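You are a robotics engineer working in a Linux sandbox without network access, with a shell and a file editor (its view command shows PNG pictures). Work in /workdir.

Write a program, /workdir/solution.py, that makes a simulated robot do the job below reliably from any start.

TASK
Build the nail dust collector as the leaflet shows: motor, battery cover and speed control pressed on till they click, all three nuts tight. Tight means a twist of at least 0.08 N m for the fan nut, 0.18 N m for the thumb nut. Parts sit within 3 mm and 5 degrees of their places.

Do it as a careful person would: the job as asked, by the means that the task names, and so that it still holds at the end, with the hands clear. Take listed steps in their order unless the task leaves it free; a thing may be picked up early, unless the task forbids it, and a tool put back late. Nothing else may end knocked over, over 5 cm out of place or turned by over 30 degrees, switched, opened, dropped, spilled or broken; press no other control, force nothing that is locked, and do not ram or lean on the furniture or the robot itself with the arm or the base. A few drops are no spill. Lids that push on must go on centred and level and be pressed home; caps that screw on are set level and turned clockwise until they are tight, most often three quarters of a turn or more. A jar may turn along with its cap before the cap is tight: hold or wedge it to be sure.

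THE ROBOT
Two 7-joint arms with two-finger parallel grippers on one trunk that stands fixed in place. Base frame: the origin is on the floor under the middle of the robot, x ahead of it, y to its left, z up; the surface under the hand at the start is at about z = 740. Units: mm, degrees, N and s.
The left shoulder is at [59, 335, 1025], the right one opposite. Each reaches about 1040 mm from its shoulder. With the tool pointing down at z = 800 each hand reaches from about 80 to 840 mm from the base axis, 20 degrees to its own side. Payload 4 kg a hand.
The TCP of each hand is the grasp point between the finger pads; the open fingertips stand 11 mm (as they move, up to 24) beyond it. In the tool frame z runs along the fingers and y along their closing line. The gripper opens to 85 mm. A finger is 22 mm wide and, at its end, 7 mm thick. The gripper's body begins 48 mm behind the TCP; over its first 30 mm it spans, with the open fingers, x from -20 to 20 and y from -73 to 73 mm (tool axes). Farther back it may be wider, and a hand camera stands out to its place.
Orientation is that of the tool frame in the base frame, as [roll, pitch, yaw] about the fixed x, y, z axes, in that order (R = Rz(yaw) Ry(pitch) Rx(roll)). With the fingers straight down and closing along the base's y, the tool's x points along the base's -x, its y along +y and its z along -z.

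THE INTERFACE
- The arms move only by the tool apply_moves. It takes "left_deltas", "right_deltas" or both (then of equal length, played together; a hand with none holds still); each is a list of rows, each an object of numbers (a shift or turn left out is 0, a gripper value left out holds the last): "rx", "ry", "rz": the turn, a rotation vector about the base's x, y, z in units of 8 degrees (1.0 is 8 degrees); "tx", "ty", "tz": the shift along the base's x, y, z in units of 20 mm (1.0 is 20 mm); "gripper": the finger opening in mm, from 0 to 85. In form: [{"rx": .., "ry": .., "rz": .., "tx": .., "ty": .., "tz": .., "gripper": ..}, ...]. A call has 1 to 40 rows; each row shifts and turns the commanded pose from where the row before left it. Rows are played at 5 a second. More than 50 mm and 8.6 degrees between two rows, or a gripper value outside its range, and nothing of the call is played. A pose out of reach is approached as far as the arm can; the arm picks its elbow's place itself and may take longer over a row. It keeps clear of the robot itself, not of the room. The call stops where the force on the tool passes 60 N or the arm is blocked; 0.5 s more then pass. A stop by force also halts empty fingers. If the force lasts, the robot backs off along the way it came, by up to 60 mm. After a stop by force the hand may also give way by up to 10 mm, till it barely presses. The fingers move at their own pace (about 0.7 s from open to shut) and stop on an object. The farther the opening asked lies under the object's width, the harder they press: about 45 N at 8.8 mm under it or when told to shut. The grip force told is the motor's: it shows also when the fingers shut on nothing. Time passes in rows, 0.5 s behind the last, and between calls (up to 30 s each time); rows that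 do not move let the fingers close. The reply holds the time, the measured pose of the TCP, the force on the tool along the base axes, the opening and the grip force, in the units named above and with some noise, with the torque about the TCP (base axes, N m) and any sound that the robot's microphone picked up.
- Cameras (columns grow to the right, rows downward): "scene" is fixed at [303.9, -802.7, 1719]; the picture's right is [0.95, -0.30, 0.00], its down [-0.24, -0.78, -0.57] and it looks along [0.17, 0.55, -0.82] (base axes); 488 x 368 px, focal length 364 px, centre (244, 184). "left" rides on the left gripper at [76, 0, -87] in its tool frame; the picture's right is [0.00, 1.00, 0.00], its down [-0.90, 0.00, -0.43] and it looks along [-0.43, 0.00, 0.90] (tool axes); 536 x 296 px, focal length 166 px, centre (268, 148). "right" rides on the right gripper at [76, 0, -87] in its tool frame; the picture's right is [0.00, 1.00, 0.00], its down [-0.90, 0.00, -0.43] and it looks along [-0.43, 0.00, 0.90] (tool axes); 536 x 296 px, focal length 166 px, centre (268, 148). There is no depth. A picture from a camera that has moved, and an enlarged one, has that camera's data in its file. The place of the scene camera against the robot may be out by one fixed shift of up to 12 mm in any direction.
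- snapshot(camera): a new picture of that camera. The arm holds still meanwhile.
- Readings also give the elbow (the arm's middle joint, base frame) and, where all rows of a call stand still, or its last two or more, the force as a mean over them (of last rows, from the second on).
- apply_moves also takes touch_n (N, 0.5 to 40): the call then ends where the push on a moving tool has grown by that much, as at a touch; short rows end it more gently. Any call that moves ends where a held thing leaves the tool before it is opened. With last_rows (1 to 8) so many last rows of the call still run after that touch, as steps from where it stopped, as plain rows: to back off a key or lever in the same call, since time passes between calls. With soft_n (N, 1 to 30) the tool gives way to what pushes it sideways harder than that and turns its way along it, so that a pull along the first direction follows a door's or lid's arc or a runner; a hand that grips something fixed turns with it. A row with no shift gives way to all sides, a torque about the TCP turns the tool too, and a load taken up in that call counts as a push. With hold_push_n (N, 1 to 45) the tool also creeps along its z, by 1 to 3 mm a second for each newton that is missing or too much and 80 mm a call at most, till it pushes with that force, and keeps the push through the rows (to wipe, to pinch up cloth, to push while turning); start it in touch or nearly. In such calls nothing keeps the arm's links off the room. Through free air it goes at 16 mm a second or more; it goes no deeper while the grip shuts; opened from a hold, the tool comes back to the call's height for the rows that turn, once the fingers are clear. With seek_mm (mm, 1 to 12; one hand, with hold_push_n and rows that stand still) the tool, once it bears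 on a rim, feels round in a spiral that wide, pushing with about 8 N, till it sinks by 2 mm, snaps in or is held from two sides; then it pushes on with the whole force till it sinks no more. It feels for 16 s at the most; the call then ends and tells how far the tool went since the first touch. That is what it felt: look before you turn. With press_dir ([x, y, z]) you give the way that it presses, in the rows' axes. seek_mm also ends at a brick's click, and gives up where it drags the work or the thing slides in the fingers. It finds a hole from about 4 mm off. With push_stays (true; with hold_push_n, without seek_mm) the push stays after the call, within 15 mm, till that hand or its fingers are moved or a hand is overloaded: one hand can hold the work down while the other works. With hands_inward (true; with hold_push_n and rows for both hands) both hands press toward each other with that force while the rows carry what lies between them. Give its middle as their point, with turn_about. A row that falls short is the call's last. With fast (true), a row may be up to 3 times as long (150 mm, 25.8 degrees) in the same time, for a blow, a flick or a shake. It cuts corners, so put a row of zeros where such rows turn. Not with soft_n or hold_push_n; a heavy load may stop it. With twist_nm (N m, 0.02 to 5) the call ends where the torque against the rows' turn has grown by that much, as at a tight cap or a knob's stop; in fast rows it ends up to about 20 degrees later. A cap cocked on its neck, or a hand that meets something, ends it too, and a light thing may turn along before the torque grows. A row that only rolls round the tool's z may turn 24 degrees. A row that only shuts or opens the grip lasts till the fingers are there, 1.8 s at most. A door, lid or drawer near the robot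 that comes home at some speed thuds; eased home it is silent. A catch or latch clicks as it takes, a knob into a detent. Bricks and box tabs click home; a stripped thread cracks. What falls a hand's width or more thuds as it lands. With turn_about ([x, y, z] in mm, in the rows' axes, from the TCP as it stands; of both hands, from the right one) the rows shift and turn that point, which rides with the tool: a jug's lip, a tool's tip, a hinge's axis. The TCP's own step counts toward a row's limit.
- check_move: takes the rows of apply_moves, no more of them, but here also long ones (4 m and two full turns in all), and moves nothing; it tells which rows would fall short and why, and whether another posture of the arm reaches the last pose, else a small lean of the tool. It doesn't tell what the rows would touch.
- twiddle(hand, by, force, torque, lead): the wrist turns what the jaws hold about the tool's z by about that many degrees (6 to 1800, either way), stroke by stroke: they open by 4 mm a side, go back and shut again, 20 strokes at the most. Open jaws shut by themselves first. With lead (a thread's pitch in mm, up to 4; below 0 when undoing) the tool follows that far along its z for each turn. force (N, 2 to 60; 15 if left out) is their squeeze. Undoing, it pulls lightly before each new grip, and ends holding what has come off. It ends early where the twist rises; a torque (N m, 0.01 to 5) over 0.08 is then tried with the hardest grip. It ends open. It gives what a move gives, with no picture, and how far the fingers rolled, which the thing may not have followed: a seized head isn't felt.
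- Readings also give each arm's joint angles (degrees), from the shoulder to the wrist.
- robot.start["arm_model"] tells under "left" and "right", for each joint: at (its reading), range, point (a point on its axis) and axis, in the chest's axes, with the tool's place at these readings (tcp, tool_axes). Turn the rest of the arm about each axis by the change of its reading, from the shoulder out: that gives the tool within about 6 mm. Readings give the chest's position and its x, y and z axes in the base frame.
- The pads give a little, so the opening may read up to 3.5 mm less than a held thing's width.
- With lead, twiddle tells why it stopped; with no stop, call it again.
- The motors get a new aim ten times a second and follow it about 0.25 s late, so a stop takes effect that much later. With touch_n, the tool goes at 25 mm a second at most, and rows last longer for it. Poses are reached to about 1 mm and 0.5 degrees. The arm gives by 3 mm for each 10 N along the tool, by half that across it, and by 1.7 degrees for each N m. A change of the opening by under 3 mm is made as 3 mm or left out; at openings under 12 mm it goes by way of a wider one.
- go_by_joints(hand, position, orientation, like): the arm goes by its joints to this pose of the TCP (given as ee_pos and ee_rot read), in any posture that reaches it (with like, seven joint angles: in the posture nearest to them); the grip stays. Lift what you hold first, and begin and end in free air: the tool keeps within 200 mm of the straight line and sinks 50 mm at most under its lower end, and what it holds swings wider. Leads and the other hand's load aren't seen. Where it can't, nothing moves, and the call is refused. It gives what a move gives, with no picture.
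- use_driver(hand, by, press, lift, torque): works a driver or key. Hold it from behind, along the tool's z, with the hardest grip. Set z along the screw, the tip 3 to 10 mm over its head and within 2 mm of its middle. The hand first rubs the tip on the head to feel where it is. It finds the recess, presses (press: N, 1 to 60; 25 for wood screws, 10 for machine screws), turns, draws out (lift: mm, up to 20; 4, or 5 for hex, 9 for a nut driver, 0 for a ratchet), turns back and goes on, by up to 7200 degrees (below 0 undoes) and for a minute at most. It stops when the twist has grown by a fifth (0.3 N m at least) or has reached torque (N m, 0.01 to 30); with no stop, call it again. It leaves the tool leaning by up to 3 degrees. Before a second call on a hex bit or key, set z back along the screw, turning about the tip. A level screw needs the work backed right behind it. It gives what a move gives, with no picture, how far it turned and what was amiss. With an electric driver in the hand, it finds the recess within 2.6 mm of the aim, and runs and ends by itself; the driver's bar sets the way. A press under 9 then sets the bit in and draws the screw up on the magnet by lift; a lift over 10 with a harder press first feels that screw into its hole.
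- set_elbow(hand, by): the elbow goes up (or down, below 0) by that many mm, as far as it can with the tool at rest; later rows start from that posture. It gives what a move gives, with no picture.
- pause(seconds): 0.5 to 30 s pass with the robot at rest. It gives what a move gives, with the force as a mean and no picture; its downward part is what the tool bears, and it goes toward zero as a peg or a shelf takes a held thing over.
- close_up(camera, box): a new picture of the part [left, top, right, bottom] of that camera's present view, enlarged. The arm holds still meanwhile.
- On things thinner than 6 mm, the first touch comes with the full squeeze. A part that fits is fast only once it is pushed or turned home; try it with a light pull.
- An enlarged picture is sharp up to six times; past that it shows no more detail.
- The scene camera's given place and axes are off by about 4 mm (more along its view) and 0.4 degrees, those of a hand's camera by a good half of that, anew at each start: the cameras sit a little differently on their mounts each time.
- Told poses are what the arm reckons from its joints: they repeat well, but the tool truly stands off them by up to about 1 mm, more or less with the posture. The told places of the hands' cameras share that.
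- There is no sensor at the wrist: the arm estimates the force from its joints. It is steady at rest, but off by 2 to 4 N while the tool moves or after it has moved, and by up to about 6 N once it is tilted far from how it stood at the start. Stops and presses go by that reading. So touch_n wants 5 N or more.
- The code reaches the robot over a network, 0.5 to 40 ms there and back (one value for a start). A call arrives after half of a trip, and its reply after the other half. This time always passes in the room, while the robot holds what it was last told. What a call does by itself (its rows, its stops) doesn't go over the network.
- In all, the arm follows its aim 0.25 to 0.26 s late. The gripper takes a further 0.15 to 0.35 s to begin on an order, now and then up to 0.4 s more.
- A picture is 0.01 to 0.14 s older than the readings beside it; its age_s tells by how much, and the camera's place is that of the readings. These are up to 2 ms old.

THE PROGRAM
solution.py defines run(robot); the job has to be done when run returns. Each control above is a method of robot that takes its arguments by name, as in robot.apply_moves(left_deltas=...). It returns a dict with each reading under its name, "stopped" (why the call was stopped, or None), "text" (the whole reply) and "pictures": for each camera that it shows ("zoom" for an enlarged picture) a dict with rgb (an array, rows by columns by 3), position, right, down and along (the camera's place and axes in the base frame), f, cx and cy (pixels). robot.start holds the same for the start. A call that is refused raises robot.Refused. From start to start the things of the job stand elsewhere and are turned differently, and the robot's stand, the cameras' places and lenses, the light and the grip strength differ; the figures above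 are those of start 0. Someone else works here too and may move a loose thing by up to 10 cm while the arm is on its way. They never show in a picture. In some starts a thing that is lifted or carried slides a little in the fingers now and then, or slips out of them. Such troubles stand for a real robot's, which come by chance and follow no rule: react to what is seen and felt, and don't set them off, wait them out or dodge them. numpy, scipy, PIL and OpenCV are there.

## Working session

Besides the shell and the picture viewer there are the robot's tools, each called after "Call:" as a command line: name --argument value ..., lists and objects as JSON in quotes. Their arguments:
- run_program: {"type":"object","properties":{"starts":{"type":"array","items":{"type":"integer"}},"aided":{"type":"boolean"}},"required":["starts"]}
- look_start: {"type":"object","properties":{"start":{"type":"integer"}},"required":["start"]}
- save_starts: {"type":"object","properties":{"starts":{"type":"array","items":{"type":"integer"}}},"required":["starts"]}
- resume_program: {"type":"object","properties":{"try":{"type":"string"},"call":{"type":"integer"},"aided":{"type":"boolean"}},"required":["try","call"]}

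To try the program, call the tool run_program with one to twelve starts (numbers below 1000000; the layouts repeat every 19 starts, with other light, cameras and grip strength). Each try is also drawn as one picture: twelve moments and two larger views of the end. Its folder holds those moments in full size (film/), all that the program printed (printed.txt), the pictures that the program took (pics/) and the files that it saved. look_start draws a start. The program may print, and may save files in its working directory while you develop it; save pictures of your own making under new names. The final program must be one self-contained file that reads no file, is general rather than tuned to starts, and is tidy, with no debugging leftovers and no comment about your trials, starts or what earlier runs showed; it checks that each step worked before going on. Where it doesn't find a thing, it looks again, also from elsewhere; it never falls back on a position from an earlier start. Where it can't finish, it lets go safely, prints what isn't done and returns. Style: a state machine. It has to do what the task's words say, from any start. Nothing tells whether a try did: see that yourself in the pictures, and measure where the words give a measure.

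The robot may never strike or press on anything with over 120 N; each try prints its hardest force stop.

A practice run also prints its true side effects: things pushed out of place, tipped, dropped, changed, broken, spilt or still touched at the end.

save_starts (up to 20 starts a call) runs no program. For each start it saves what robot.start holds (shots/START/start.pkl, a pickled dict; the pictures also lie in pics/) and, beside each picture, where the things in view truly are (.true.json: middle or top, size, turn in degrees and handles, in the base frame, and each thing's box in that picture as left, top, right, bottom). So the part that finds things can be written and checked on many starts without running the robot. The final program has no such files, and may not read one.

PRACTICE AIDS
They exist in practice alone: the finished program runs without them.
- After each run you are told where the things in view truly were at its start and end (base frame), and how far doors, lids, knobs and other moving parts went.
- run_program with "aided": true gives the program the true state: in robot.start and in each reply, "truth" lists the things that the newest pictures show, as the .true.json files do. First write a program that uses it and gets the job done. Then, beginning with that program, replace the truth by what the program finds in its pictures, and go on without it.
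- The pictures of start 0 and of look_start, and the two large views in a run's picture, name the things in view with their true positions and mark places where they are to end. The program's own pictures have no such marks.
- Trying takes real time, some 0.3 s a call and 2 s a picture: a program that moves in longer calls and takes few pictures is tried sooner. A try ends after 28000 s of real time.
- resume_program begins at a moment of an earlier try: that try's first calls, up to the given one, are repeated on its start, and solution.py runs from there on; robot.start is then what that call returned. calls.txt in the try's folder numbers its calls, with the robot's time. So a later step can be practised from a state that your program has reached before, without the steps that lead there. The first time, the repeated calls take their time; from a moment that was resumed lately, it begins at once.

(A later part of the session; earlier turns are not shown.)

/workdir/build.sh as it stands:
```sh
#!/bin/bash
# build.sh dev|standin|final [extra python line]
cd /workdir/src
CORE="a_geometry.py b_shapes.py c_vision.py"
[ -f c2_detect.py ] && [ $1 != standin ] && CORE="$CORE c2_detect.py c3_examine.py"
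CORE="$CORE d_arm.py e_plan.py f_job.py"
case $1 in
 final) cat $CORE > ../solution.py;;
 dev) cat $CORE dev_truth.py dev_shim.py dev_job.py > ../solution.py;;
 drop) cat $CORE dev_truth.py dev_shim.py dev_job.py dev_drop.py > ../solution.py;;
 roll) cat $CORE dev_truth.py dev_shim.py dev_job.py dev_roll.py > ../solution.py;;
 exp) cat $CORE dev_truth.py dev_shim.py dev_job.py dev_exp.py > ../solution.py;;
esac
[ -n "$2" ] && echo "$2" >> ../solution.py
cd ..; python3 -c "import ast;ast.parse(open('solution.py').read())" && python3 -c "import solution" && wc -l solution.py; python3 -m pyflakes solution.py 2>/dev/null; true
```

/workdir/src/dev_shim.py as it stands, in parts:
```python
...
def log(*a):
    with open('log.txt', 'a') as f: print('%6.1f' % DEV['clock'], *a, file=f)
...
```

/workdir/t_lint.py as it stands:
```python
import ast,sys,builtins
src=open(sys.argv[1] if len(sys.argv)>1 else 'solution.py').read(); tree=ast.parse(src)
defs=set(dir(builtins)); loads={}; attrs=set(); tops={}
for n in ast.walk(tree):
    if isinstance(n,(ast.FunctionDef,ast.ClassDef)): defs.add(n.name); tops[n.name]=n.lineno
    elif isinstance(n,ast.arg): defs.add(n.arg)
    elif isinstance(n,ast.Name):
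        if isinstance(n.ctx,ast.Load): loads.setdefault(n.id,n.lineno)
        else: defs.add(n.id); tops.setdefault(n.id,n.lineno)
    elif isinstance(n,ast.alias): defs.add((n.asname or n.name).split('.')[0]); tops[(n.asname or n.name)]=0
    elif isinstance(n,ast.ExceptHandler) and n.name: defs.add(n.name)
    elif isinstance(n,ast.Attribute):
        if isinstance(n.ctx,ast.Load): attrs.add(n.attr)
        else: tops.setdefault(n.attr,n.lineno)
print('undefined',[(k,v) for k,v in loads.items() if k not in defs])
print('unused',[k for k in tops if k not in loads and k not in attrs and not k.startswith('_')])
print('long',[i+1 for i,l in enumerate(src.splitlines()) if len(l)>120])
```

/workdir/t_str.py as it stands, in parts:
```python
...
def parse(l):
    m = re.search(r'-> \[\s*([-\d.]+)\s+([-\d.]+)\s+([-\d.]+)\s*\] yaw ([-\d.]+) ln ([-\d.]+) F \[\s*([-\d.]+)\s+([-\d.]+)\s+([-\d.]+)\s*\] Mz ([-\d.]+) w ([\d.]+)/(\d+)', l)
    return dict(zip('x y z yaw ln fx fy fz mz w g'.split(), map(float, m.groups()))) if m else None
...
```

Call:
run_program --starts '[86,87,88,89,90,91,92,93,94,95]' --aided true

```text
start 86: the program ran to its end; ended at 1444 s after 909 calls; force stops 0; side effects: none; picture: runs/054_start86/film.png
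truly, at the start (base frame, mm): fan wheel middle [359.0, 191.0, 748.0], turned -157.0 degrees; battery middle [679.0, -313.0, 772.0], turned 179.0 degrees; battery middle [443.0, -527.0, 772.0], turned -154.0 degrees; battery middle [684.0, -189.0, 772.0], turned -107.0 degrees; pleated filter middle [476.0, -351.0, 752.0], turned -98.0 degrees; pleated filter middle [392.0, -452.0, 752.0], turned 96.0 degrees; top grille middle [578.0, 126.0, 748.0], turned -54.0 degrees; wrist pad middle [552.0, -549.0, 755.0], turned -99.0 degrees; fan motor middle [336.0, -28.0, 758.0], turned -132.0 degrees; fan nut middle [352.0, -122.0, 746.0], turned -51.0 degrees; battery cover middle [641.0, -555.0, 756.0], turned -170.0 degrees; speed control middle [325.0, -184.0, 748.0], turned -155.0 degrees; thumb nut middle [411.0, 16.0, 746.0], turned -145.0 degrees; thumb nut middle [322.0, -306.0, 746.0], turned 111.0 degrees; collector housing middle [515.0, -151.0, 788.0], turned -90.0 degrees; battery rack middle [605.0, -360.0, 751.0], turned -90.0 degrees
truly, at the end (base frame, mm): fan wheel middle [535.0, -116.0, 772.0], turned 149.0 degrees; battery middle [559.0, -240.0, 777.0], turned 179.0 degrees; battery middle [583.0, -240.0, 777.0], turned -107.0 degrees; pleated filter middle [537.0, -81.0, 809.0], turned -91.0 degrees; pleated filter middle [537.0, -151.0, 809.0], turned -91.0 degrees; top grille middle [537.0, -116.0, 831.0], turned -90.0 degrees; wrist pad middle [435.0, -114.0, 807.0], turned 89.0 degrees; fan motor middle [536.0, -115.0, 768.0], turned -161.0 degrees; fan nut middle [536.0, -115.0, 787.0], turned 41.0 degrees; battery cover middle [559.0, -240.0, 799.0], turned -91.0 degrees; speed control middle [488.0, -239.0, 790.0], turned 175.0 degrees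; thumb nut middle [538.0, -37.0, 832.0], turned -91.0 degrees; thumb nut middle [536.0, -193.0, 832.0], turned -113.0 degrees; battery rack middle [605.0, -360.0, 751.0], turned -90.0 degrees
the fan motor has slid in the fingers
the fan motor is in
the fan wheel is in
the fan motor has come loose
the fan motor has come loose
the fan motor has come loose
the fan motor has come loose
the fan motor has come loose
the fan nut is in
the battery is in
the battery is in
the battery is in
the battery cover is in
the speed control is in
grasp: the filter was not where it had been seen
the filter is in
the filter is in
the grille is in
the thumb nut is in
the thumb nut is in
the wrist pad is in
The dust collector is built.

start 87: the program ran to its end; ended at 1932 s after 1327 calls; force stops 0; side effects: dc nut on the floor; picture: runs/054_start87/film.png
truly, at the start (base frame, mm): fan wheel middle [433.0, 377.0, 748.0], turned -6.0 degrees; battery middle [361.0, -156.0, 772.0], turned 139.0 degrees; battery middle [589.0, -340.0, 772.0], turned 47.0 degrees; battery middle [709.0, -218.0, 772.0], turned 20.0 degrees; pleated filter middle [528.0, -202.0, 752.0], turned -83.0 degrees; pleated filter middle [486.0, -319.0, 752.0], turned -73.0 degrees; top grille middle [629.0, 248.0, 748.0], turned -31.0 degrees; wrist pad middle [508.0, -489.0, 755.0], turned 131.0 degrees; fan motor middle [417.0, 160.0, 758.0], turned -18.0 degrees; fan nut middle [380.0, 223.0, 746.0], turned 145.0 degrees; battery cover middle [690.0, -364.0, 756.0], turned 43.0 degrees; speed control middle [408.0, -57.0, 748.0], turned 0.0 degrees; thumb nut middle [401.0, 54.0, 746.0], turned -131.0 degrees; thumb nut middle [350.0, 163.0, 746.0], turned -31.0 degrees;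 collector housing middle [565.0, -1.0, 788.0], turned -90.0 degrees; battery rack middle [655.0, -210.0, 751.0], turned -90.0 degrees
truly, at the end (base frame, mm): fan wheel middle [589.0, 35.0, 772.0], turned -86.0 degrees; battery middle [638.0, -89.0, 777.0], turned 169.0 degrees; battery middle [613.0, -89.0, 777.0], turned 48.0 degrees; battery middle [590.0, -88.0, 777.0], turned 7.0 degrees; pleated filter middle [590.0, 1.0, 809.0], turned -89.0 degrees; pleated filter middle [589.0, 70.0, 809.0], turned 90.0 degrees; top grille middle [590.0, 35.0, 831.0], turned -90.0 degrees; wrist pad middle [508.0, -489.0, 755.0], turned 131.0 degrees; fan motor middle [589.0, 35.0, 768.0], turned -27.0 degrees; fan nut middle [589.0, 35.0, 787.0], turned -124.0 degrees; battery cover middle [614.0, -89.0, 799.0], turned 90.0 degrees; speed control middle [543.0, -89.0, 790.0], turned -65.0 degrees; thumb nut middle [495.0, 430.0, 6.0], turned -105.0 degrees; thumb nut middle [589.0, 113.0, 832.0], turned 95.0 degrees
the fan motor is in
the fan wheel is in
the fan motor has come loose
the fan nut is in
the battery is in
the battery is in
the battery is in
the battery cover is in
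the speed control is in
the filter has slid in the fingers
the filter is in
the filter is in
the grille is in
carry: the part slipped out of the fingers
the thumb nut is in
examine: what seemed to be the thumb nut could not be made out
examine: what seemed to be the thumb nut could not be made out
examine: what seemed to be the thumb nut could not be made out
examine: what seemed to be the thumb nut could not be made out
examine: what seemed to be the thumb nut could not be made out
examine: what seemed to be the thumb nut could not be made out
examine: what seemed to be the thumb nut could not be made out
examine: what seemed to be the thumb nut could not be made out
examine: what seemed to be the thumb nut could not be made out
examine: what seemed to be the thumb nut could not be made out
examine: what seemed to be the thumb nut could not be made out
examine: what seemed to be the thumb nut could not be made out
examine: what seemed to be the thumb nut could not be made out
Not done: thumb nut, wrist pad (what seemed to be the thumb nut could not be made out).

start 88: the program ran to its end; ended at 1485 s after 932 calls; force stops 0; side effects: none; picture: runs/054_start88/film.png
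truly, at the start (base frame, mm): fan wheel middle [416.0, 69.0, 748.0], turned -45.0 degrees; battery middle [405.0, -252.0, 772.0], turned 114.0 degrees; battery middle [700.0, -242.0, 772.0], turned -76.0 degrees; battery middle [539.0, -554.0, 772.0], turned 84.0 degrees; pleated filter middle [436.0, -346.0, 752.0], turned -81.0 degrees; pleated filter middle [501.0, -464.0, 752.0], turned -82.0 degrees; top grille middle [696.0, 128.0, 748.0], turned 178.0 degrees; wrist pad middle [613.0, -647.0, 755.0], turned 160.0 degrees; fan motor middle [491.0, 239.0, 758.0], turned 128.0 degrees; fan nut middle [429.0, -103.0, 746.0], turned 116.0 degrees; battery cover middle [655.0, -504.0, 756.0], turned -127.0 degrees; speed control middle [385.0, -496.0, 748.0], turned -122.0 degrees; thumb nut middle [523.0, 40.0, 746.0], turned -173.0 degrees; thumb nut middle [556.0, -329.0, 746.0], turned 37.0 degrees; collector housing middle [565.0, -151.0, 788.0], turned -90.0 degrees; battery rack middle [655.0, -360.0, 751.0], turned -90.0 degrees
truly, at the end (base frame, mm): fan wheel middle [590.0, -115.0, 772.0], turned -106.0 degrees; battery middle [588.0, -238.0, 777.0], turned 101.0 degrees; battery middle [612.0, -238.0, 777.0], turned -76.0 degrees; battery middle [636.0, -239.0, 777.0], turned 130.0 degrees; pleated filter middle [588.0, -149.0, 809.0], turned 90.0 degrees; pleated filter middle [588.0, -80.0, 809.0], turned 90.0 degrees; top grille middle [589.0, -115.0, 831.0], turned 90.0 degrees; wrist pad middle [488.0, -114.0, 807.0], turned -90.0 degrees; fan motor middle [589.0, -115.0, 768.0], turned -37.0 degrees; fan nut middle [589.0, -115.0, 787.0], turned -159.0 degrees; battery cover middle [612.0, -239.0, 799.0], turned -91.0 degrees; speed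 control middle [541.0, -239.0, 790.0], turned -92.0 degrees; thumb nut middle [589.0, -37.0, 832.0], turned -51.0 degrees; thumb nut middle [589.0, -193.0, 832.0], turned -124.0 degrees
the fan motor is in
the fan wheel is in
grasp: the fan nut was not where it had been seen
the fan motor has come loose
the fan motor has come loose
the fan motor has come loose
the fan motor has come loose
the fan nut is in
the battery is in
the battery is in
grasp: the part slipped out of the fingers
the battery is in
the battery cover is in
the speed control is in
the filter is in
the filter is in
the grille is in
the thumb nut is in
the thumb nut is in
the wrist pad is in
The dust collector is built.

start 89: the program ran to its end; ended at 1501 s after 933 calls; force stops 0; side effects: none; picture: runs/054_start89/film.png
truly, at the start (base frame, mm): fan wheel middle [390.0, 344.0, 748.0], turned 144.0 degrees; battery middle [677.0, -8.0, 772.0], turned -113.0 degrees; battery middle [550.0, -291.0, 772.0], turned 177.0 degrees; battery middle [343.0, -91.0, 772.0], turned 105.0 degrees; pleated filter middle [433.0, -259.0, 752.0], turned -86.0 degrees; pleated filter middle [440.0, -355.0, 752.0], turned -90.0 degrees; top grille middle [598.0, 330.0, 748.0], turned 34.0 degrees; wrist pad middle [469.0, -488.0, 755.0], turned -54.0 degrees; fan motor middle [582.0, 177.0, 758.0], turned -64.0 degrees; fan nut middle [316.0, 50.0, 746.0], turned -15.0 degrees; battery cover middle [641.0, -403.0, 756.0], turned 12.0 degrees; speed control middle [330.0, -32.0, 748.0], turned 134.0 degrees; thumb nut middle [653.0, -77.0, 746.0], turned 51.0 degrees; thumb nut middle [292.0, -326.0, 746.0], turned -79.0 degrees; collector housing middle [515.0, -51.0, 788.0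], turned -90.0 degrees; battery rack middle [605.0, -260.0, 751.0], turned -90.0 degrees
truly, at the end (base frame, mm): fan wheel middle [537.0, -18.0, 772.0], turned 93.0 degrees; battery middle [584.0, -143.0, 777.0], turned -128.0 degrees; battery middle [536.0, -142.0, 777.0], turned 177.0 degrees; battery middle [560.0, -143.0, 777.0], turned 165.0 degrees; pleated filter middle [537.0, -52.0, 808.0], turned -90.0 degrees; pleated filter middle [538.0, 17.0, 809.0], turned 89.0 degrees; top grille middle [538.0, -19.0, 831.0], turned -91.0 degrees; wrist pad middle [437.0, -17.0, 807.0], turned 89.0 degrees; fan motor middle [537.0, -19.0, 768.0], turned -59.0 degrees; fan nut middle [537.0, -19.0, 787.0], turned 111.0 degrees; battery cover middle [560.0, -143.0, 799.0], turned 89.0 degrees; speed control middle [489.0, -142.0, 790.0], turned 89.0 degrees; thumb nut middle [539.0, 60.0, 832.0], turned 137.0 degrees; thumb nut middle [537.0, -96.0, 832.0], turned 71.0 degrees
grasp: the fan motor was not where it had been seen
the fan motor is in
the fan wheel is in
the fan nut is in
the battery is in
the battery is in
the battery is in
the battery cover is in
the speed control is in
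the filter is in
the filter is in
the grille is in
the thumb nut is in
the thumb nut is in
the wrist pad is in
The dust collector is built.

start 90: the program ran to its end; ended at 1477 s after 916 calls; force stops 0; side effects: none; picture: runs/054_start90/film.png
truly, at the start (base frame, mm): fan wheel middle [542.0, 396.0, 748.0], turned 121.0 degrees; battery middle [405.0, -191.0, 772.0], turned -112.0 degrees; battery middle [440.0, -49.0, 772.0], turned 34.0 degrees; battery middle [645.0, -269.0, 772.0], turned 32.0 degrees; pleated filter middle [502.0, -205.0, 752.0], turned -87.0 degrees; pleated filter middle [530.0, -309.0, 752.0], turned -86.0 degrees; top grille middle [768.0, 337.0, 748.0], turned -129.0 degrees; wrist pad middle [580.0, -444.0, 755.0], turned -50.0 degrees; fan motor middle [416.0, 166.0, 758.0], turned 111.0 degrees; fan nut middle [774.0, -67.0, 746.0], turned 78.0 degrees; battery cover middle [797.0, -344.0, 756.0], turned -69.0 degrees; speed control middle [497.0, 168.0, 748.0], turned 117.0 degrees; thumb nut middle [617.0, 157.0, 746.0], turned -31.0 degrees; thumb nut middle [650.0, -169.0, 746.0], turned -96.0 degrees; collector housing middle [615.0, -1.0, 788.0], turned -90.0 degrees; battery rack middle [705.0, -210.0, 751.0], turned -90.0 degrees
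truly, at the end (base frame, mm): fan wheel middle [636.0, 35.0, 772.0], turned 50.0 degrees; battery middle [639.0, -89.0, 777.0], turned -142.0 degrees; battery middle [662.0, -88.0, 777.0], turned 7.0 degrees; battery middle [686.0, -88.0, 777.0], turned 48.0 degrees; pleated filter middle [637.0, 69.0, 809.0], turned -89.0 degrees; pleated filter middle [637.0, 0.0, 809.0], turned 91.0 degrees; top grille middle [637.0, 35.0, 831.0], turned 91.0 degrees; wrist pad middle [536.0, 34.0, 807.0], turned 91.0 degrees; fan motor middle [637.0, 35.0, 768.0], turned -65.0 degrees; battery cover middle [663.0, -89.0, 799.0], turned -89.0 degrees; speed control middle [592.0, -90.0, 790.0], turned 27.0 degrees; thumb nut middle [636.0, 113.0, 832.0], turned -23.0 degrees; thumb nut middle [638.0, -43.0, 832.0], turned 9.0 degrees
the fan motor is in
the fan wheel is in
examine: what seemed to be the speed control could not be made out
the fan motor has come loose
the fan nut is in
the battery is in
the battery is in
the battery is in
the battery cover is in
the speed control is in
the filter is in
the filter is in
the grille is in
the thumb nut is in
the thumb nut is in
the wrist pad is in
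The dust collector is built.

start 91: the program ran to its end; ended at 1306 s after 840 calls; force stops 0; side effects: none; picture: runs/054_start91/film.png
truly, at the start (base frame, mm): fan wheel middle [370.0, 351.0, 748.0], turned -76.0 degrees; battery middle [507.0, -259.0, 772.0], turned 172.0 degrees; battery middle [522.0, 162.0, 772.0], turned -3.0 degrees; battery middle [652.0, -317.0, 772.0], turned -61.0 degrees; pleated filter middle [399.0, -187.0, 752.0], turned -93.0 degrees; pleated filter middle [296.0, -403.0, 752.0], turned 2.0 degrees; top grille middle [575.0, 363.0, 748.0], turned 149.0 degrees; wrist pad middle [503.0, -457.0, 755.0], turned -176.0 degrees; fan motor middle [309.0, 174.0, 758.0], turned -69.0 degrees; fan nut middle [351.0, 241.0, 746.0], turned -125.0 degrees; battery cover middle [415.0, -313.0, 756.0], turned 97.0 degrees; speed control middle [326.0, -104.0, 748.0], turned 178.0 degrees; thumb nut middle [573.0, 195.0, 746.0], turned 157.0 degrees; thumb nut middle [306.0, -3.0, 746.0], turned 66.0 degrees; collector housing middle [465.0, -1.0, 788.0], turned -90.0 degrees; battery rack middle [555.0, -210.0, 751.0], turned -90.0 degrees
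truly, at the end (base frame, mm): fan wheel middle [489.0, 36.0, 772.0], turned -67.0 degrees; battery middle [490.0, -88.0, 777.0], turned 158.0 degrees; battery middle [538.0, -88.0, 777.0], turned 39.0 degrees; battery middle [514.0, -88.0, 777.0], turned -59.0 degrees; pleated filter middle [489.0, 70.0, 809.0], turned -89.0 degrees; pleated filter middle [489.0, 1.0, 809.0], turned 91.0 degrees; top grille middle [488.0, 36.0, 831.0], turned 90.0 degrees; wrist pad middle [388.0, 34.0, 807.0], turned -89.0 degrees; fan motor middle [488.0, 35.0, 768.0], turned 54.0 degrees; fan nut middle [488.0, 35.0, 787.0], turned -51.0 degrees; battery cover middle [514.0, -88.0, 799.0], turned 91.0 degrees; speed control middle [443.0, -89.0, 790.0], turned -110.0 degrees; thumb nut middle [489.0, -43.0, 832.0], turned -156.0 degrees; thumb nut middle [488.0, 113.0, 832.0], turned 165.0 degrees; battery rack middle [555.0, -210.0, 751.0], turned -90.0 degrees
the fan motor is in
the fan wheel is in
the fan nut is in
the battery is in
the battery is in
the battery is in
the battery cover has slid in the fingers
the battery cover is in
the speed control is in
the filter is in
the filter is in
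the grille has slid in the fingers
the grille is in
the thumb nut is in
the thumb nut is in
the wrist pad is in
The dust collector is built.

start 92: the program ran to its end; ended at 1537 s after 977 calls; force stops 0; side effects: none; picture: runs/054_start92/film.png
truly, at the start (base frame, mm): fan wheel middle [362.0, 295.0, 748.0], turned 96.0 degrees; battery middle [324.0, -58.0, 772.0], turned -74.0 degrees; battery middle [680.0, -34.0, 772.0], turned -25.0 degrees; battery middle [343.0, -147.0, 772.0], turned 90.0 degrees; pleated filter middle [461.0, -273.0, 752.0], turned -153.0 degrees; pleated filter middle [329.0, -277.0, 752.0], turned -161.0 degrees; top grille middle [604.0, 169.0, 748.0], turned 4.0 degrees; wrist pad middle [544.0, -537.0, 755.0], turned -50.0 degrees; fan motor middle [360.0, 114.0, 758.0], turned -138.0 degrees; fan nut middle [660.0, 14.0, 746.0], turned -50.0 degrees; battery cover middle [698.0, -379.0, 756.0], turned -108.0 degrees; speed control middle [380.0, -93.0, 748.0], turned -158.0 degrees; thumb nut middle [332.0, 34.0, 746.0], turned -24.0 degrees; thumb nut middle [384.0, -2.0, 746.0], turned -140.0 degrees; collector housing middle [515.0, -51.0, 788.0], turned -90.0 degrees; battery rack middle [605.0, -260.0, 751.0], turned -90.0 degrees
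truly, at the end (base frame, mm): fan wheel middle [539.0, -13.0, 772.0], turned 28.0 degrees; battery middle [587.0, -138.0, 777.0], turned -58.0 degrees; battery middle [539.0, -138.0, 777.0], turned 60.0 degrees; pleated filter middle [540.0, 21.0, 809.0], turned -90.0 degrees; pleated filter middle [539.0, -49.0, 809.0], turned -90.0 degrees; top grille middle [540.0, -15.0, 831.0], turned -90.0 degrees; wrist pad middle [439.0, -13.0, 807.0], turned 90.0 degrees; fan motor middle [539.0, -14.0, 768.0], turned -53.0 degrees; battery cover middle [563.0, -138.0, 799.0], turned -90.0 degrees; speed control middle [492.0, -138.0, 790.0], turned -155.0 degrees; thumb nut middle [540.0, 64.0, 832.0], turned 90.0 degrees; thumb nut middle [539.0, -92.0, 832.0], turned -95.0 degrees
the fan motor is in
the fan wheel is in
the fan motor has come loose
the fan motor has come loose
the fan motor has come loose
the fan motor has come loose
the fan motor has come loose
the fan nut is in
the battery has slid in the fingers
the battery is in
the battery is in
the battery is in
grasp: the battery cover was not where it had been seen
the battery cover is in
the speed control is in
the filter is in
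the filter is in
grasp: the part slipped out of the fingers
the grille is in
the thumb nut is in
the thumb nut is in
carry: the part slipped out of the fingers
the wrist pad is in
The dust collector is built.

start 93: the program ran to its end; ended at 1496 s after 921 calls; force stops 0; side effects: none; picture: runs/054_start93/film.png
truly, at the start (base frame, mm): fan wheel middle [496.0, 357.0, 748.0], turned -149.0 degrees; battery middle [643.0, -235.0, 772.0], turned -131.0 degrees; battery middle [427.0, -140.0, 772.0], turned -118.0 degrees; battery middle [797.0, 134.0, 772.0], turned -105.0 degrees; pleated filter middle [570.0, -397.0, 752.0], turned 11.0 degrees; pleated filter middle [540.0, -255.0, 752.0], turned -90.0 degrees; top grille middle [694.0, 318.0, 748.0], turned 166.0 degrees; wrist pad middle [420.0, -247.0, 755.0], turned -77.0 degrees; fan motor middle [475.0, 71.0, 758.0], turned -69.0 degrees; fan nut middle [378.0, 296.0, 746.0], turned 10.0 degrees; battery cover middle [593.0, -161.0, 756.0], turned 135.0 degrees; speed control middle [440.0, 223.0, 748.0], turned 100.0 degrees; thumb nut middle [478.0, -31.0, 746.0], turned -98.0 degrees; thumb nut middle [419.0, -17.0, 746.0], turned -152.0 degrees; collector housing middle [615.0, 49.0, 788.0], turned -90.0 degrees
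truly, at the end (base frame, mm): fan wheel middle [638.0, 85.0, 772.0], turned 163.0 degrees; battery middle [663.0, -38.0, 777.0], turned -145.0 degrees; pleated filter middle [639.0, 51.0, 809.0], turned 91.0 degrees; pleated filter middle [638.0, 120.0, 808.0], turned 91.0 degrees; top grille middle [638.0, 86.0, 831.0], turned 90.0 degrees; wrist pad middle [537.0, 84.0, 807.0], turned -90.0 degrees; fan motor middle [638.0, 85.0, 768.0], turned -145.0 degrees; fan nut middle [638.0, 85.0, 787.0], turned 101.0 degrees; battery cover middle [664.0, -38.0, 799.0], turned 91.0 degrees; speed control middle [593.0, -39.0, 790.0], turned 42.0 degrees; thumb nut middle [639.0, 7.0, 832.0], turned -6.0 degrees; thumb nut middle [637.0, 163.0, 832.0], turned -11.0 degrees
the fan motor is in
grasp: the fan wheel was not where it had been seen
the fan wheel is in
the fan nut is in
the battery is in
the battery is in
the battery is in
the battery cover is in
the speed control is in
the filter is in
the filter is in
the grille is in
the thumb nut is in
the thumb nut is in
the wrist pad is in
The dust collector is built.

start 94: the program ran to its end; ended at 1401 s after 865 calls; force stops 0; side effects: none; picture: runs/054_start94/film.png
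truly, at the start (base frame, mm): fan wheel middle [486.0, 381.0, 748.0], turned 66.0 degrees; battery middle [719.0, -311.0, 772.0], turned -16.0 degrees; battery middle [773.0, -126.0, 772.0], turned -159.0 degrees; battery middle [484.0, -405.0, 772.0], turned -86.0 degrees; pleated filter middle [482.0, -141.0, 752.0], turned -91.0 degrees; pleated filter middle [541.0, -251.0, 752.0], turned -72.0 degrees; top grille middle [691.0, 312.0, 748.0], turned 67.0 degrees; wrist pad middle [566.0, -355.0, 755.0], turned -2.0 degrees; fan motor middle [417.0, 59.0, 758.0], turned 52.0 degrees; fan nut middle [536.0, 205.0, 746.0], turned -158.0 degrees; battery cover middle [422.0, -310.0, 756.0], turned 162.0 degrees; speed control middle [480.0, 6.0, 748.0], turned -135.0 degrees; thumb nut middle [445.0, 276.0, 746.0], turned -108.0 degrees; thumb nut middle [419.0, 206.0, 746.0], turned -81.0 degrees; collector housing middle [615.0, 49.0, 788.0], turned -90.0 degrees; battery rack middle [705.0, -160.0, 751.0], turned -90.0 degrees
truly, at the end (base frame, mm): fan wheel middle [640.0, 84.0, 773.0], turned 6.0 degrees; battery middle [686.0, -41.0, 777.0], turned 14.0 degrees; battery middle [638.0, -40.0, 777.0], turned -158.0 degrees; pleated filter middle [641.0, 119.0, 809.0], turned -91.0 degrees; pleated filter middle [640.0, 49.0, 809.0], turned 89.0 degrees; top grille middle [641.0, 84.0, 831.0], turned -91.0 degrees; wrist pad middle [539.0, 86.0, 807.0], turned 89.0 degrees; fan motor middle [640.0, 84.0, 768.0], turned 161.0 degrees; fan nut middle [640.0, 84.0, 787.0], turned 21.0 degrees; battery cover middle [662.0, -40.0, 799.0], turned 88.0 degrees; speed control middle [591.0, -39.0, 790.0], turned -135.0 degrees; thumb nut middle [641.0, 162.0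, 832.0], turned 8.0 degrees; thumb nut middle [639.0, 6.0, 832.0], turned 16.0 degrees
the fan motor is in
the fan wheel is in
the fan motor has come loose
the fan motor has come loose
the fan nut is in
the battery is in
the battery is in
the battery is in
the battery cover is in
the speed control is in
the filter is in
the filter is in
the grille is in
the thumb nut is in
the thumb nut is in
the wrist pad is in
The dust collector is built.

start 95: the program ran to its end; ended at 1688 s after 1036 calls; force stops 0; side effects: none; picture: runs/054_start95/film.png
truly, at the start (base frame, mm): fan wheel middle [488.0, 206.0, 748.0], turned -99.0 degrees; battery middle [667.0, -493.0, 772.0], turned -144.0 degrees; battery middle [727.0, -327.0, 772.0], turned 129.0 degrees; battery middle [706.0, -245.0, 772.0], turned -23.0 degrees; pleated filter middle [440.0, -329.0, 752.0], turned -86.0 degrees; pleated filter middle [546.0, -444.0, 752.0], turned -82.0 degrees; top grille middle [686.0, 168.0, 748.0], turned -127.0 degrees; wrist pad middle [447.0, -537.0, 755.0], turned -171.0 degrees; fan motor middle [722.0, -36.0, 758.0], turned -83.0 degrees; fan nut middle [401.0, 95.0, 746.0], turned 82.0 degrees; battery cover middle [661.0, -658.0, 756.0], turned 134.0 degrees; speed control middle [369.0, -189.0, 748.0], turned -146.0 degrees; thumb nut middle [510.0, 10.0, 746.0], turned 77.0 degrees; thumb nut middle [432.0, -92.0, 746.0], turned 42.0 degrees; collector housing middle [565.0, -151.0, 788.0], turned -90.0 degrees; battery rack middle [655.0, -360.0, 751.0], turned -90.0 degrees
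truly, at the end (base frame, mm): fan wheel middle [587.0, -112.0, 772.0], turned 178.0 degrees; battery middle [634.0, -236.0, 777.0], turned -114.0 degrees; battery middle [611.0, -236.0, 777.0], turned 128.0 degrees; battery middle [586.0, -236.0, 777.0], turned -22.0 degrees; pleated filter middle [587.0, -147.0, 809.0], turned 90.0 degrees; pleated filter middle [587.0, -78.0, 809.0], turned 90.0 degrees; top grille middle [586.0, -112.0, 831.0], turned 90.0 degrees; wrist pad middle [485.0, -112.0, 807.0], turned -90.0 degrees; fan nut middle [587.0, -112.0, 787.0], turned 138.0 degrees; battery cover middle [610.0, -236.0, 799.0], turned 91.0 degrees; speed control middle [539.0, -236.0, 790.0], turned -171.0 degrees; thumb nut middle [587.0, -34.0, 832.0], turned 62.0 degrees; thumb nut middle [586.0, -190.0, 832.0], turned 176.0 degrees
carry: the part slipped out of the fingers
carry: the part slipped out of the fingers
grasp: the fan motor was not where it had been seen
the fan motor is in
the fan wheel is in
the fan motor has come loose
the fan motor has come loose
the fan motor has come loose
the fan nut is in
the battery is in
the battery is in
the battery is in
the battery cover is in
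the speed control is in
the filter has slid in the fingers
the filter is in
the filter is in
the grille is in
the thumb nut is in
the thumb nut is in
the wrist pad is in
The dust collector is built.
```

```bash
cd /workdir; python3 t_yaw.py thumb '054*' | cut -c1-70; timeout 400 python3 t_yaw2.py '054*' | cut -c1-70
cat > t_tight.py <<'E'
import sys, glob, re
from t_str import parse
for pat in sys.argv[1:]:
  for f in sorted(glob.glob('runs/%s/log.txt' % pat)):
    L = open(f).read().splitlines(); on = False
    for i, l in enumerate(L):
        if '== TIGHTEN' in l: on = True; out = [f.split('/')[1][9:], l.split()[-2][0]]; seq = []
        elif on and '==' in l:
            on = False
            for k in range(0, len(seq) - 2, 3): out.append('%.1f>%.1f:%+.2f' % (seq[k]['w'], seq[k + 1]['w'], seq[k + 1]['mz'] - seq[k + 2]['mz']))
            print(*out, l.split('==')[1].split()[0])
        elif on and parse(l): seq.append(parse(l))
E
python3 t_tight.py '054*' | cut -c1-260
```

```text
054_90 turn  +20 dh -0.5 z 826.0 g35 cnt  +19  42(+0.10) 2(-0.07) 3(-0
054_88 turn  +23 dh -0.3 z 826.0 g48 cnt  +48  167(-0.06) 2(-0.21) 22(
054_93 turn  +23 dh +0.0 z 826.0 g33 cnt  +42  173(-0.11) 9(+0.00) 3(-
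054_86 turn  +25 dh -0.4 z 826.0 g54 cnt  +39  150(-0.22) 16(+0.06) 16
054_95 turn  +26 dh -0.3 z 826.0 g39 cnt  +16  171(-0.24) 6(+0.10) 5(+
054_87 turn  +26 dh +0.0 z 826.0 g41 cnt   +8  140(-0.03) 9(-0.04) 2(-
054_91 turn  +26 dh +0.1 z 826.0 g43 cnt   +9  145(+0.02) 3(-0.16) 4(-
054_95 turn  +26 dh +0.2 z 826.0 g39 cnt  +38  274(-0.01) 9(-0.01) 16(
054_94 turn  +27 dh +0.1 z 826.0 g54 cnt  +34  271(-0.36) 2(-0.23) 3(-
054_89 turn  +28 dh +0.1 z 826.0 g44 cnt  +28  167(-0.27) 1(-0.02) 3(+
054_89 turn  +29 dh -1.2 z 826.0 g44 cnt  +41  162(-0.02) 6(-0.25) 16(
054_91 turn  +31 dh +0.6 z 826.0 g43 cnt   +1  155(+0.08) 10(-0.25) 12
054_94 turn  +31 dh +0.0 z 826.0 g56 cnt  +30  85(-0.03) 24(-0.13) 24(
054_86 turn  +32 dh +0.9 z 826.0 g54 cnt  +58  41(-0.13) 10(-0.29) 11(
054_88 turn  +32 dh +0.3 z 826.0 g46 cnt  +31  173(+0.09) 0(-0.02) 0(-
054_93 turn  +33 dh +0.8 z 826.0 g33 cnt  +52  162(+0.00) 16(+0.00) 16
054_90 turn  +35 dh +1.1 z 826.0 g35 cnt +144  108(-0.23) 18(+0.10) 17
054_92 turn  +47 dh +0.1 z 826.0 g41 cnt  +43  138(-0.39) 4(-0.39) 3(-
054_92 turn  +51 dh +0.3 z 826.0 g41 cnt  +27  144(+0.06) 12(-0.14) 13
054_87 turn    0 motor +36 g42 cnt  +63  111(+0.02) 17(-0.05) 55(-0.08
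054_89 turn    0 motor +26 g44 cnt  +28  288-(+0.00) 288-(+0.02) 154(-
054_91 turn    0 motor +49 g44 cnt  +45  190(-0.05) 171(-0.02) 83(-0.0
054_94 turn    0 motor +33 g55 cnt  +17  288-(+0.05) 288-(-0.16) 149(-
054_95 turn    0 motor +57 g40 cnt  +84  19(-0.05) 3(-0.05) 9(-0.01) 6
054_86 turn    1 motor +37 g54 cnt  +31  288-(-0.01) 144(+0.00) 10(+0.
054_90 turn    1 motor +33 g35 cnt  +56  288-(-0.04) 288-(-0.05) 153(-
054_93 turn    1 motor +31 g32 cnt  +44  288-(+0.03) 288-(-0.06) 151(-
054_88 turn  359 motor +51 g48 cnt  +66  288-(-0.04) 175(-0.01) 14(-0.
054_92 turn  359 motor +40 g41 cnt  +61  288-(+0.03) 288-(+0.02) 161(-
86 f 24.5>24.5:+0.15 RELEASE
86 t 23.9>24.5:+0.48 24.5>24.5:+0.49 24.5>24.5:+0.67 RELEASE
86 t 23.9>23.9:+0.22 23.9>23.9:+0.37 23.9>24.5:+0.52 RELEASE
87 f 24.0>24.8:+0.13 RELEASE
87 t 24.0>24.5:+0.51 24.5>24.8:+0.39 24.8>25.2:+0.39 RELEASE
88 f 25.2>24.1:+0.12 RELEASE
88 t 24.1>24.4:+0.61 24.4>24.9:+0.55 RELEASE
88 t 24.1>24.1:+0.23 24.1>24.1:+0.38 24.1>24.4:+0.43 24.4>24.4:+0.46 RELEASE
89 f 25.6>26.0:+0.13 RELEASE
89 t 24.8>25.2:+0.51 25.2>25.6:+0.55 RELEASE
89 t 24.1>24.1:+0.38 24.1>24.1:+0.21 24.1>24.1:+0.21 24.1>24.4:+0.48 24.4>24.4:+0.44 RELEASE
90 f 23.9>24.8:+0.11 RELEASE
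90 t 23.9>23.9:+0.14 23.9>24.4:+0.01 24.4>24.4:+0.34 24.4>24.4:+0.42 24.4>24.4:+0.35 RELEASE
90 t 23.9>24.4:+0.45 24.4>24.8:+0.40 24.8>25.3:+0.41 RELEASE
91 f 25.9>25.5:+0.07 RELEASE
91 t 24.1>24.1:+0.36 24.1>24.4:+0.45 24.4>24.4:+0.44 RELEASE
91 t 24.1>24.4:+0.45 24.4>24.4:+0.54 24.4>24.4:+0.41 RELEASE
92 f 24.0>24.4:+0.13 RELEASE
92 t 24.0>24.4:+0.46 24.4>24.8:+0.60 RELEASE
92 t 24.0>24.0:+0.29 24.0>24.0:+0.03 24.0>24.4:+0.26 24.4>24.4:+0.26 24.4>24.4:+0.26 24.4>24.4:+0.29 24.4>24.4:+0.39 24.8>24.8:+0.63 RELEASE
93 f 24.1>24.8:+0.13 RELEASE
93 t 24.1>24.1:+0.19 24.1>24.1:+0.38 24.4>24.4:+0.47 24.4>24.8:+0.45 RELEASE
93 t 24.1>24.4:+0.35 24.4>24.4:+0.48 24.4>24.8:+0.35 RELEASE
94 f 24.0>24.4:+0.16 RELEASE
94 t 24.0>24.4:+0.48 24.4>24.4:+0.63 RELEASE
94 t 24.0>24.0:+0.58 24.4>24.4:+0.42 24.4>24.4:+0.58 RELEASE
95 f 24.1>24.4:+0.03 RELEASE
95 t 24.1>24.1:+0.21 24.1>24.4:+0.41 24.4>24.4:+0.50 RELEASE
95 t 24.4>24.4:+0.39 24.8>24.8:+0.51 25.2>25.2:+0.44 RELEASE
```

```bash
cd /workdir; cp -r src v/src_v8; ./build.sh final; python3 t_lint.py; grep -n -i "truth\|DEV\|debug\|open(\|pickle\|trial\|run [0-9]\|start [0-9]\|earlier\|TODO" solution.py | head -20; sed -n 1,40p solution.py
```

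```text
2304 solution.py
undefined []
unused ['survey', 'examine', 'approach', 'carry', 'set_down', 'insert', 'screw', 'tighten', 'release', 'tamp', 'retake', 'check', 'recover', 'resume', 'finish']
long []
720:        """The summed clarity for each row of trial offsets."""
776:    trials = vec(*itertools.product(*(np.linspace(-1, 1, 2 * round(s / grain) + 1) * (s > grain / 2)
778:    scores = sum(f.scores(trials @ l.T, grain / 2) for f, l in zip(found, levers))
779:    amounts = trials[np.argmax(scores * (1 - 0.04 * (trials ** 2).mean(1)))]
"""Builds the nail dust collector with two arms and their hand cameras.

Every thing on the table has a small solid model. The models are fitted to the
edges in the hand cameras' pictures, which tells where a part lies, how it sits
in the fingers and where the housing stands. A state machine takes the parts in
the leaflet's order through finding, grasping, placing, fastening and checking.
Units are mm, degrees, N and N m, in the robot's base frame.
"""

import contextlib
import enum
import functools
import itertools
import math
from dataclasses import dataclass

import cv2
import numpy as np
from scipy.spatial import ConvexHull
from scipy.spatial.transform import Rotation

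HANDS = ("left", "right")
UP = np.array([0.0, 0.0, 1.0])
TABLE = 740.0


# ----------------------------------------------------------------------------
# Geometry
# ----------------------------------------------------------------------------

def vec(*values):
    return np.array(values, float)


def norm(v):
    return float(np.linalg.norm(v))


def unit(v):
    return v / np.maximum(np.linalg.norm(v, axis=-1, keepdims=True), 1e-9)
```

```bash
cd /workdir; grep -n "#" solution.py | grep -v "# ---" | cut -c1-170; grep -n '"""' solution.py | grep -v '^\S*\s*""".*"""$' | wc -l
```

```text
28:# Geometry
203:# Solid models
540:        self.least_room = 2.0  # the gap to other things that the hand keeps when it takes this one
608:# Pictures
677:# Fitting a model to the edges in pictures
819:# Finding things by their colour and outline
822:# Hues as log(red / green) and log(green / blue), counted from the table's.
995:# Telling how a part lies that may have fallen anyhow
1142:# One arm
1162:GIVE = 0.5  # how far the hand gives way for each newton that it bears
1190:        self.failed = []  # the tool's axes in the moves of this step that ended in trouble
1191:        self.sag = 0.0  # how far the free hand hangs below its commanded pose
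1358:# What is where, and how to move it
1366:        self.missed = []  # things that were not where they had been
1367:        self.dismissed = []  # seeming things that a close look did not bear out
1368:        self.shunned = []  # spots where a part could not be set down
1488:# Where a part may be on the finger pads: so far aside of their middle and so far up from their tips.
1701:# The job
1758:    # Moving about ------------------------------------------------------------
1858:    # Looking -----------------------------------------------------------------
1931:    # States ------------------------------------------------------------------
20
```

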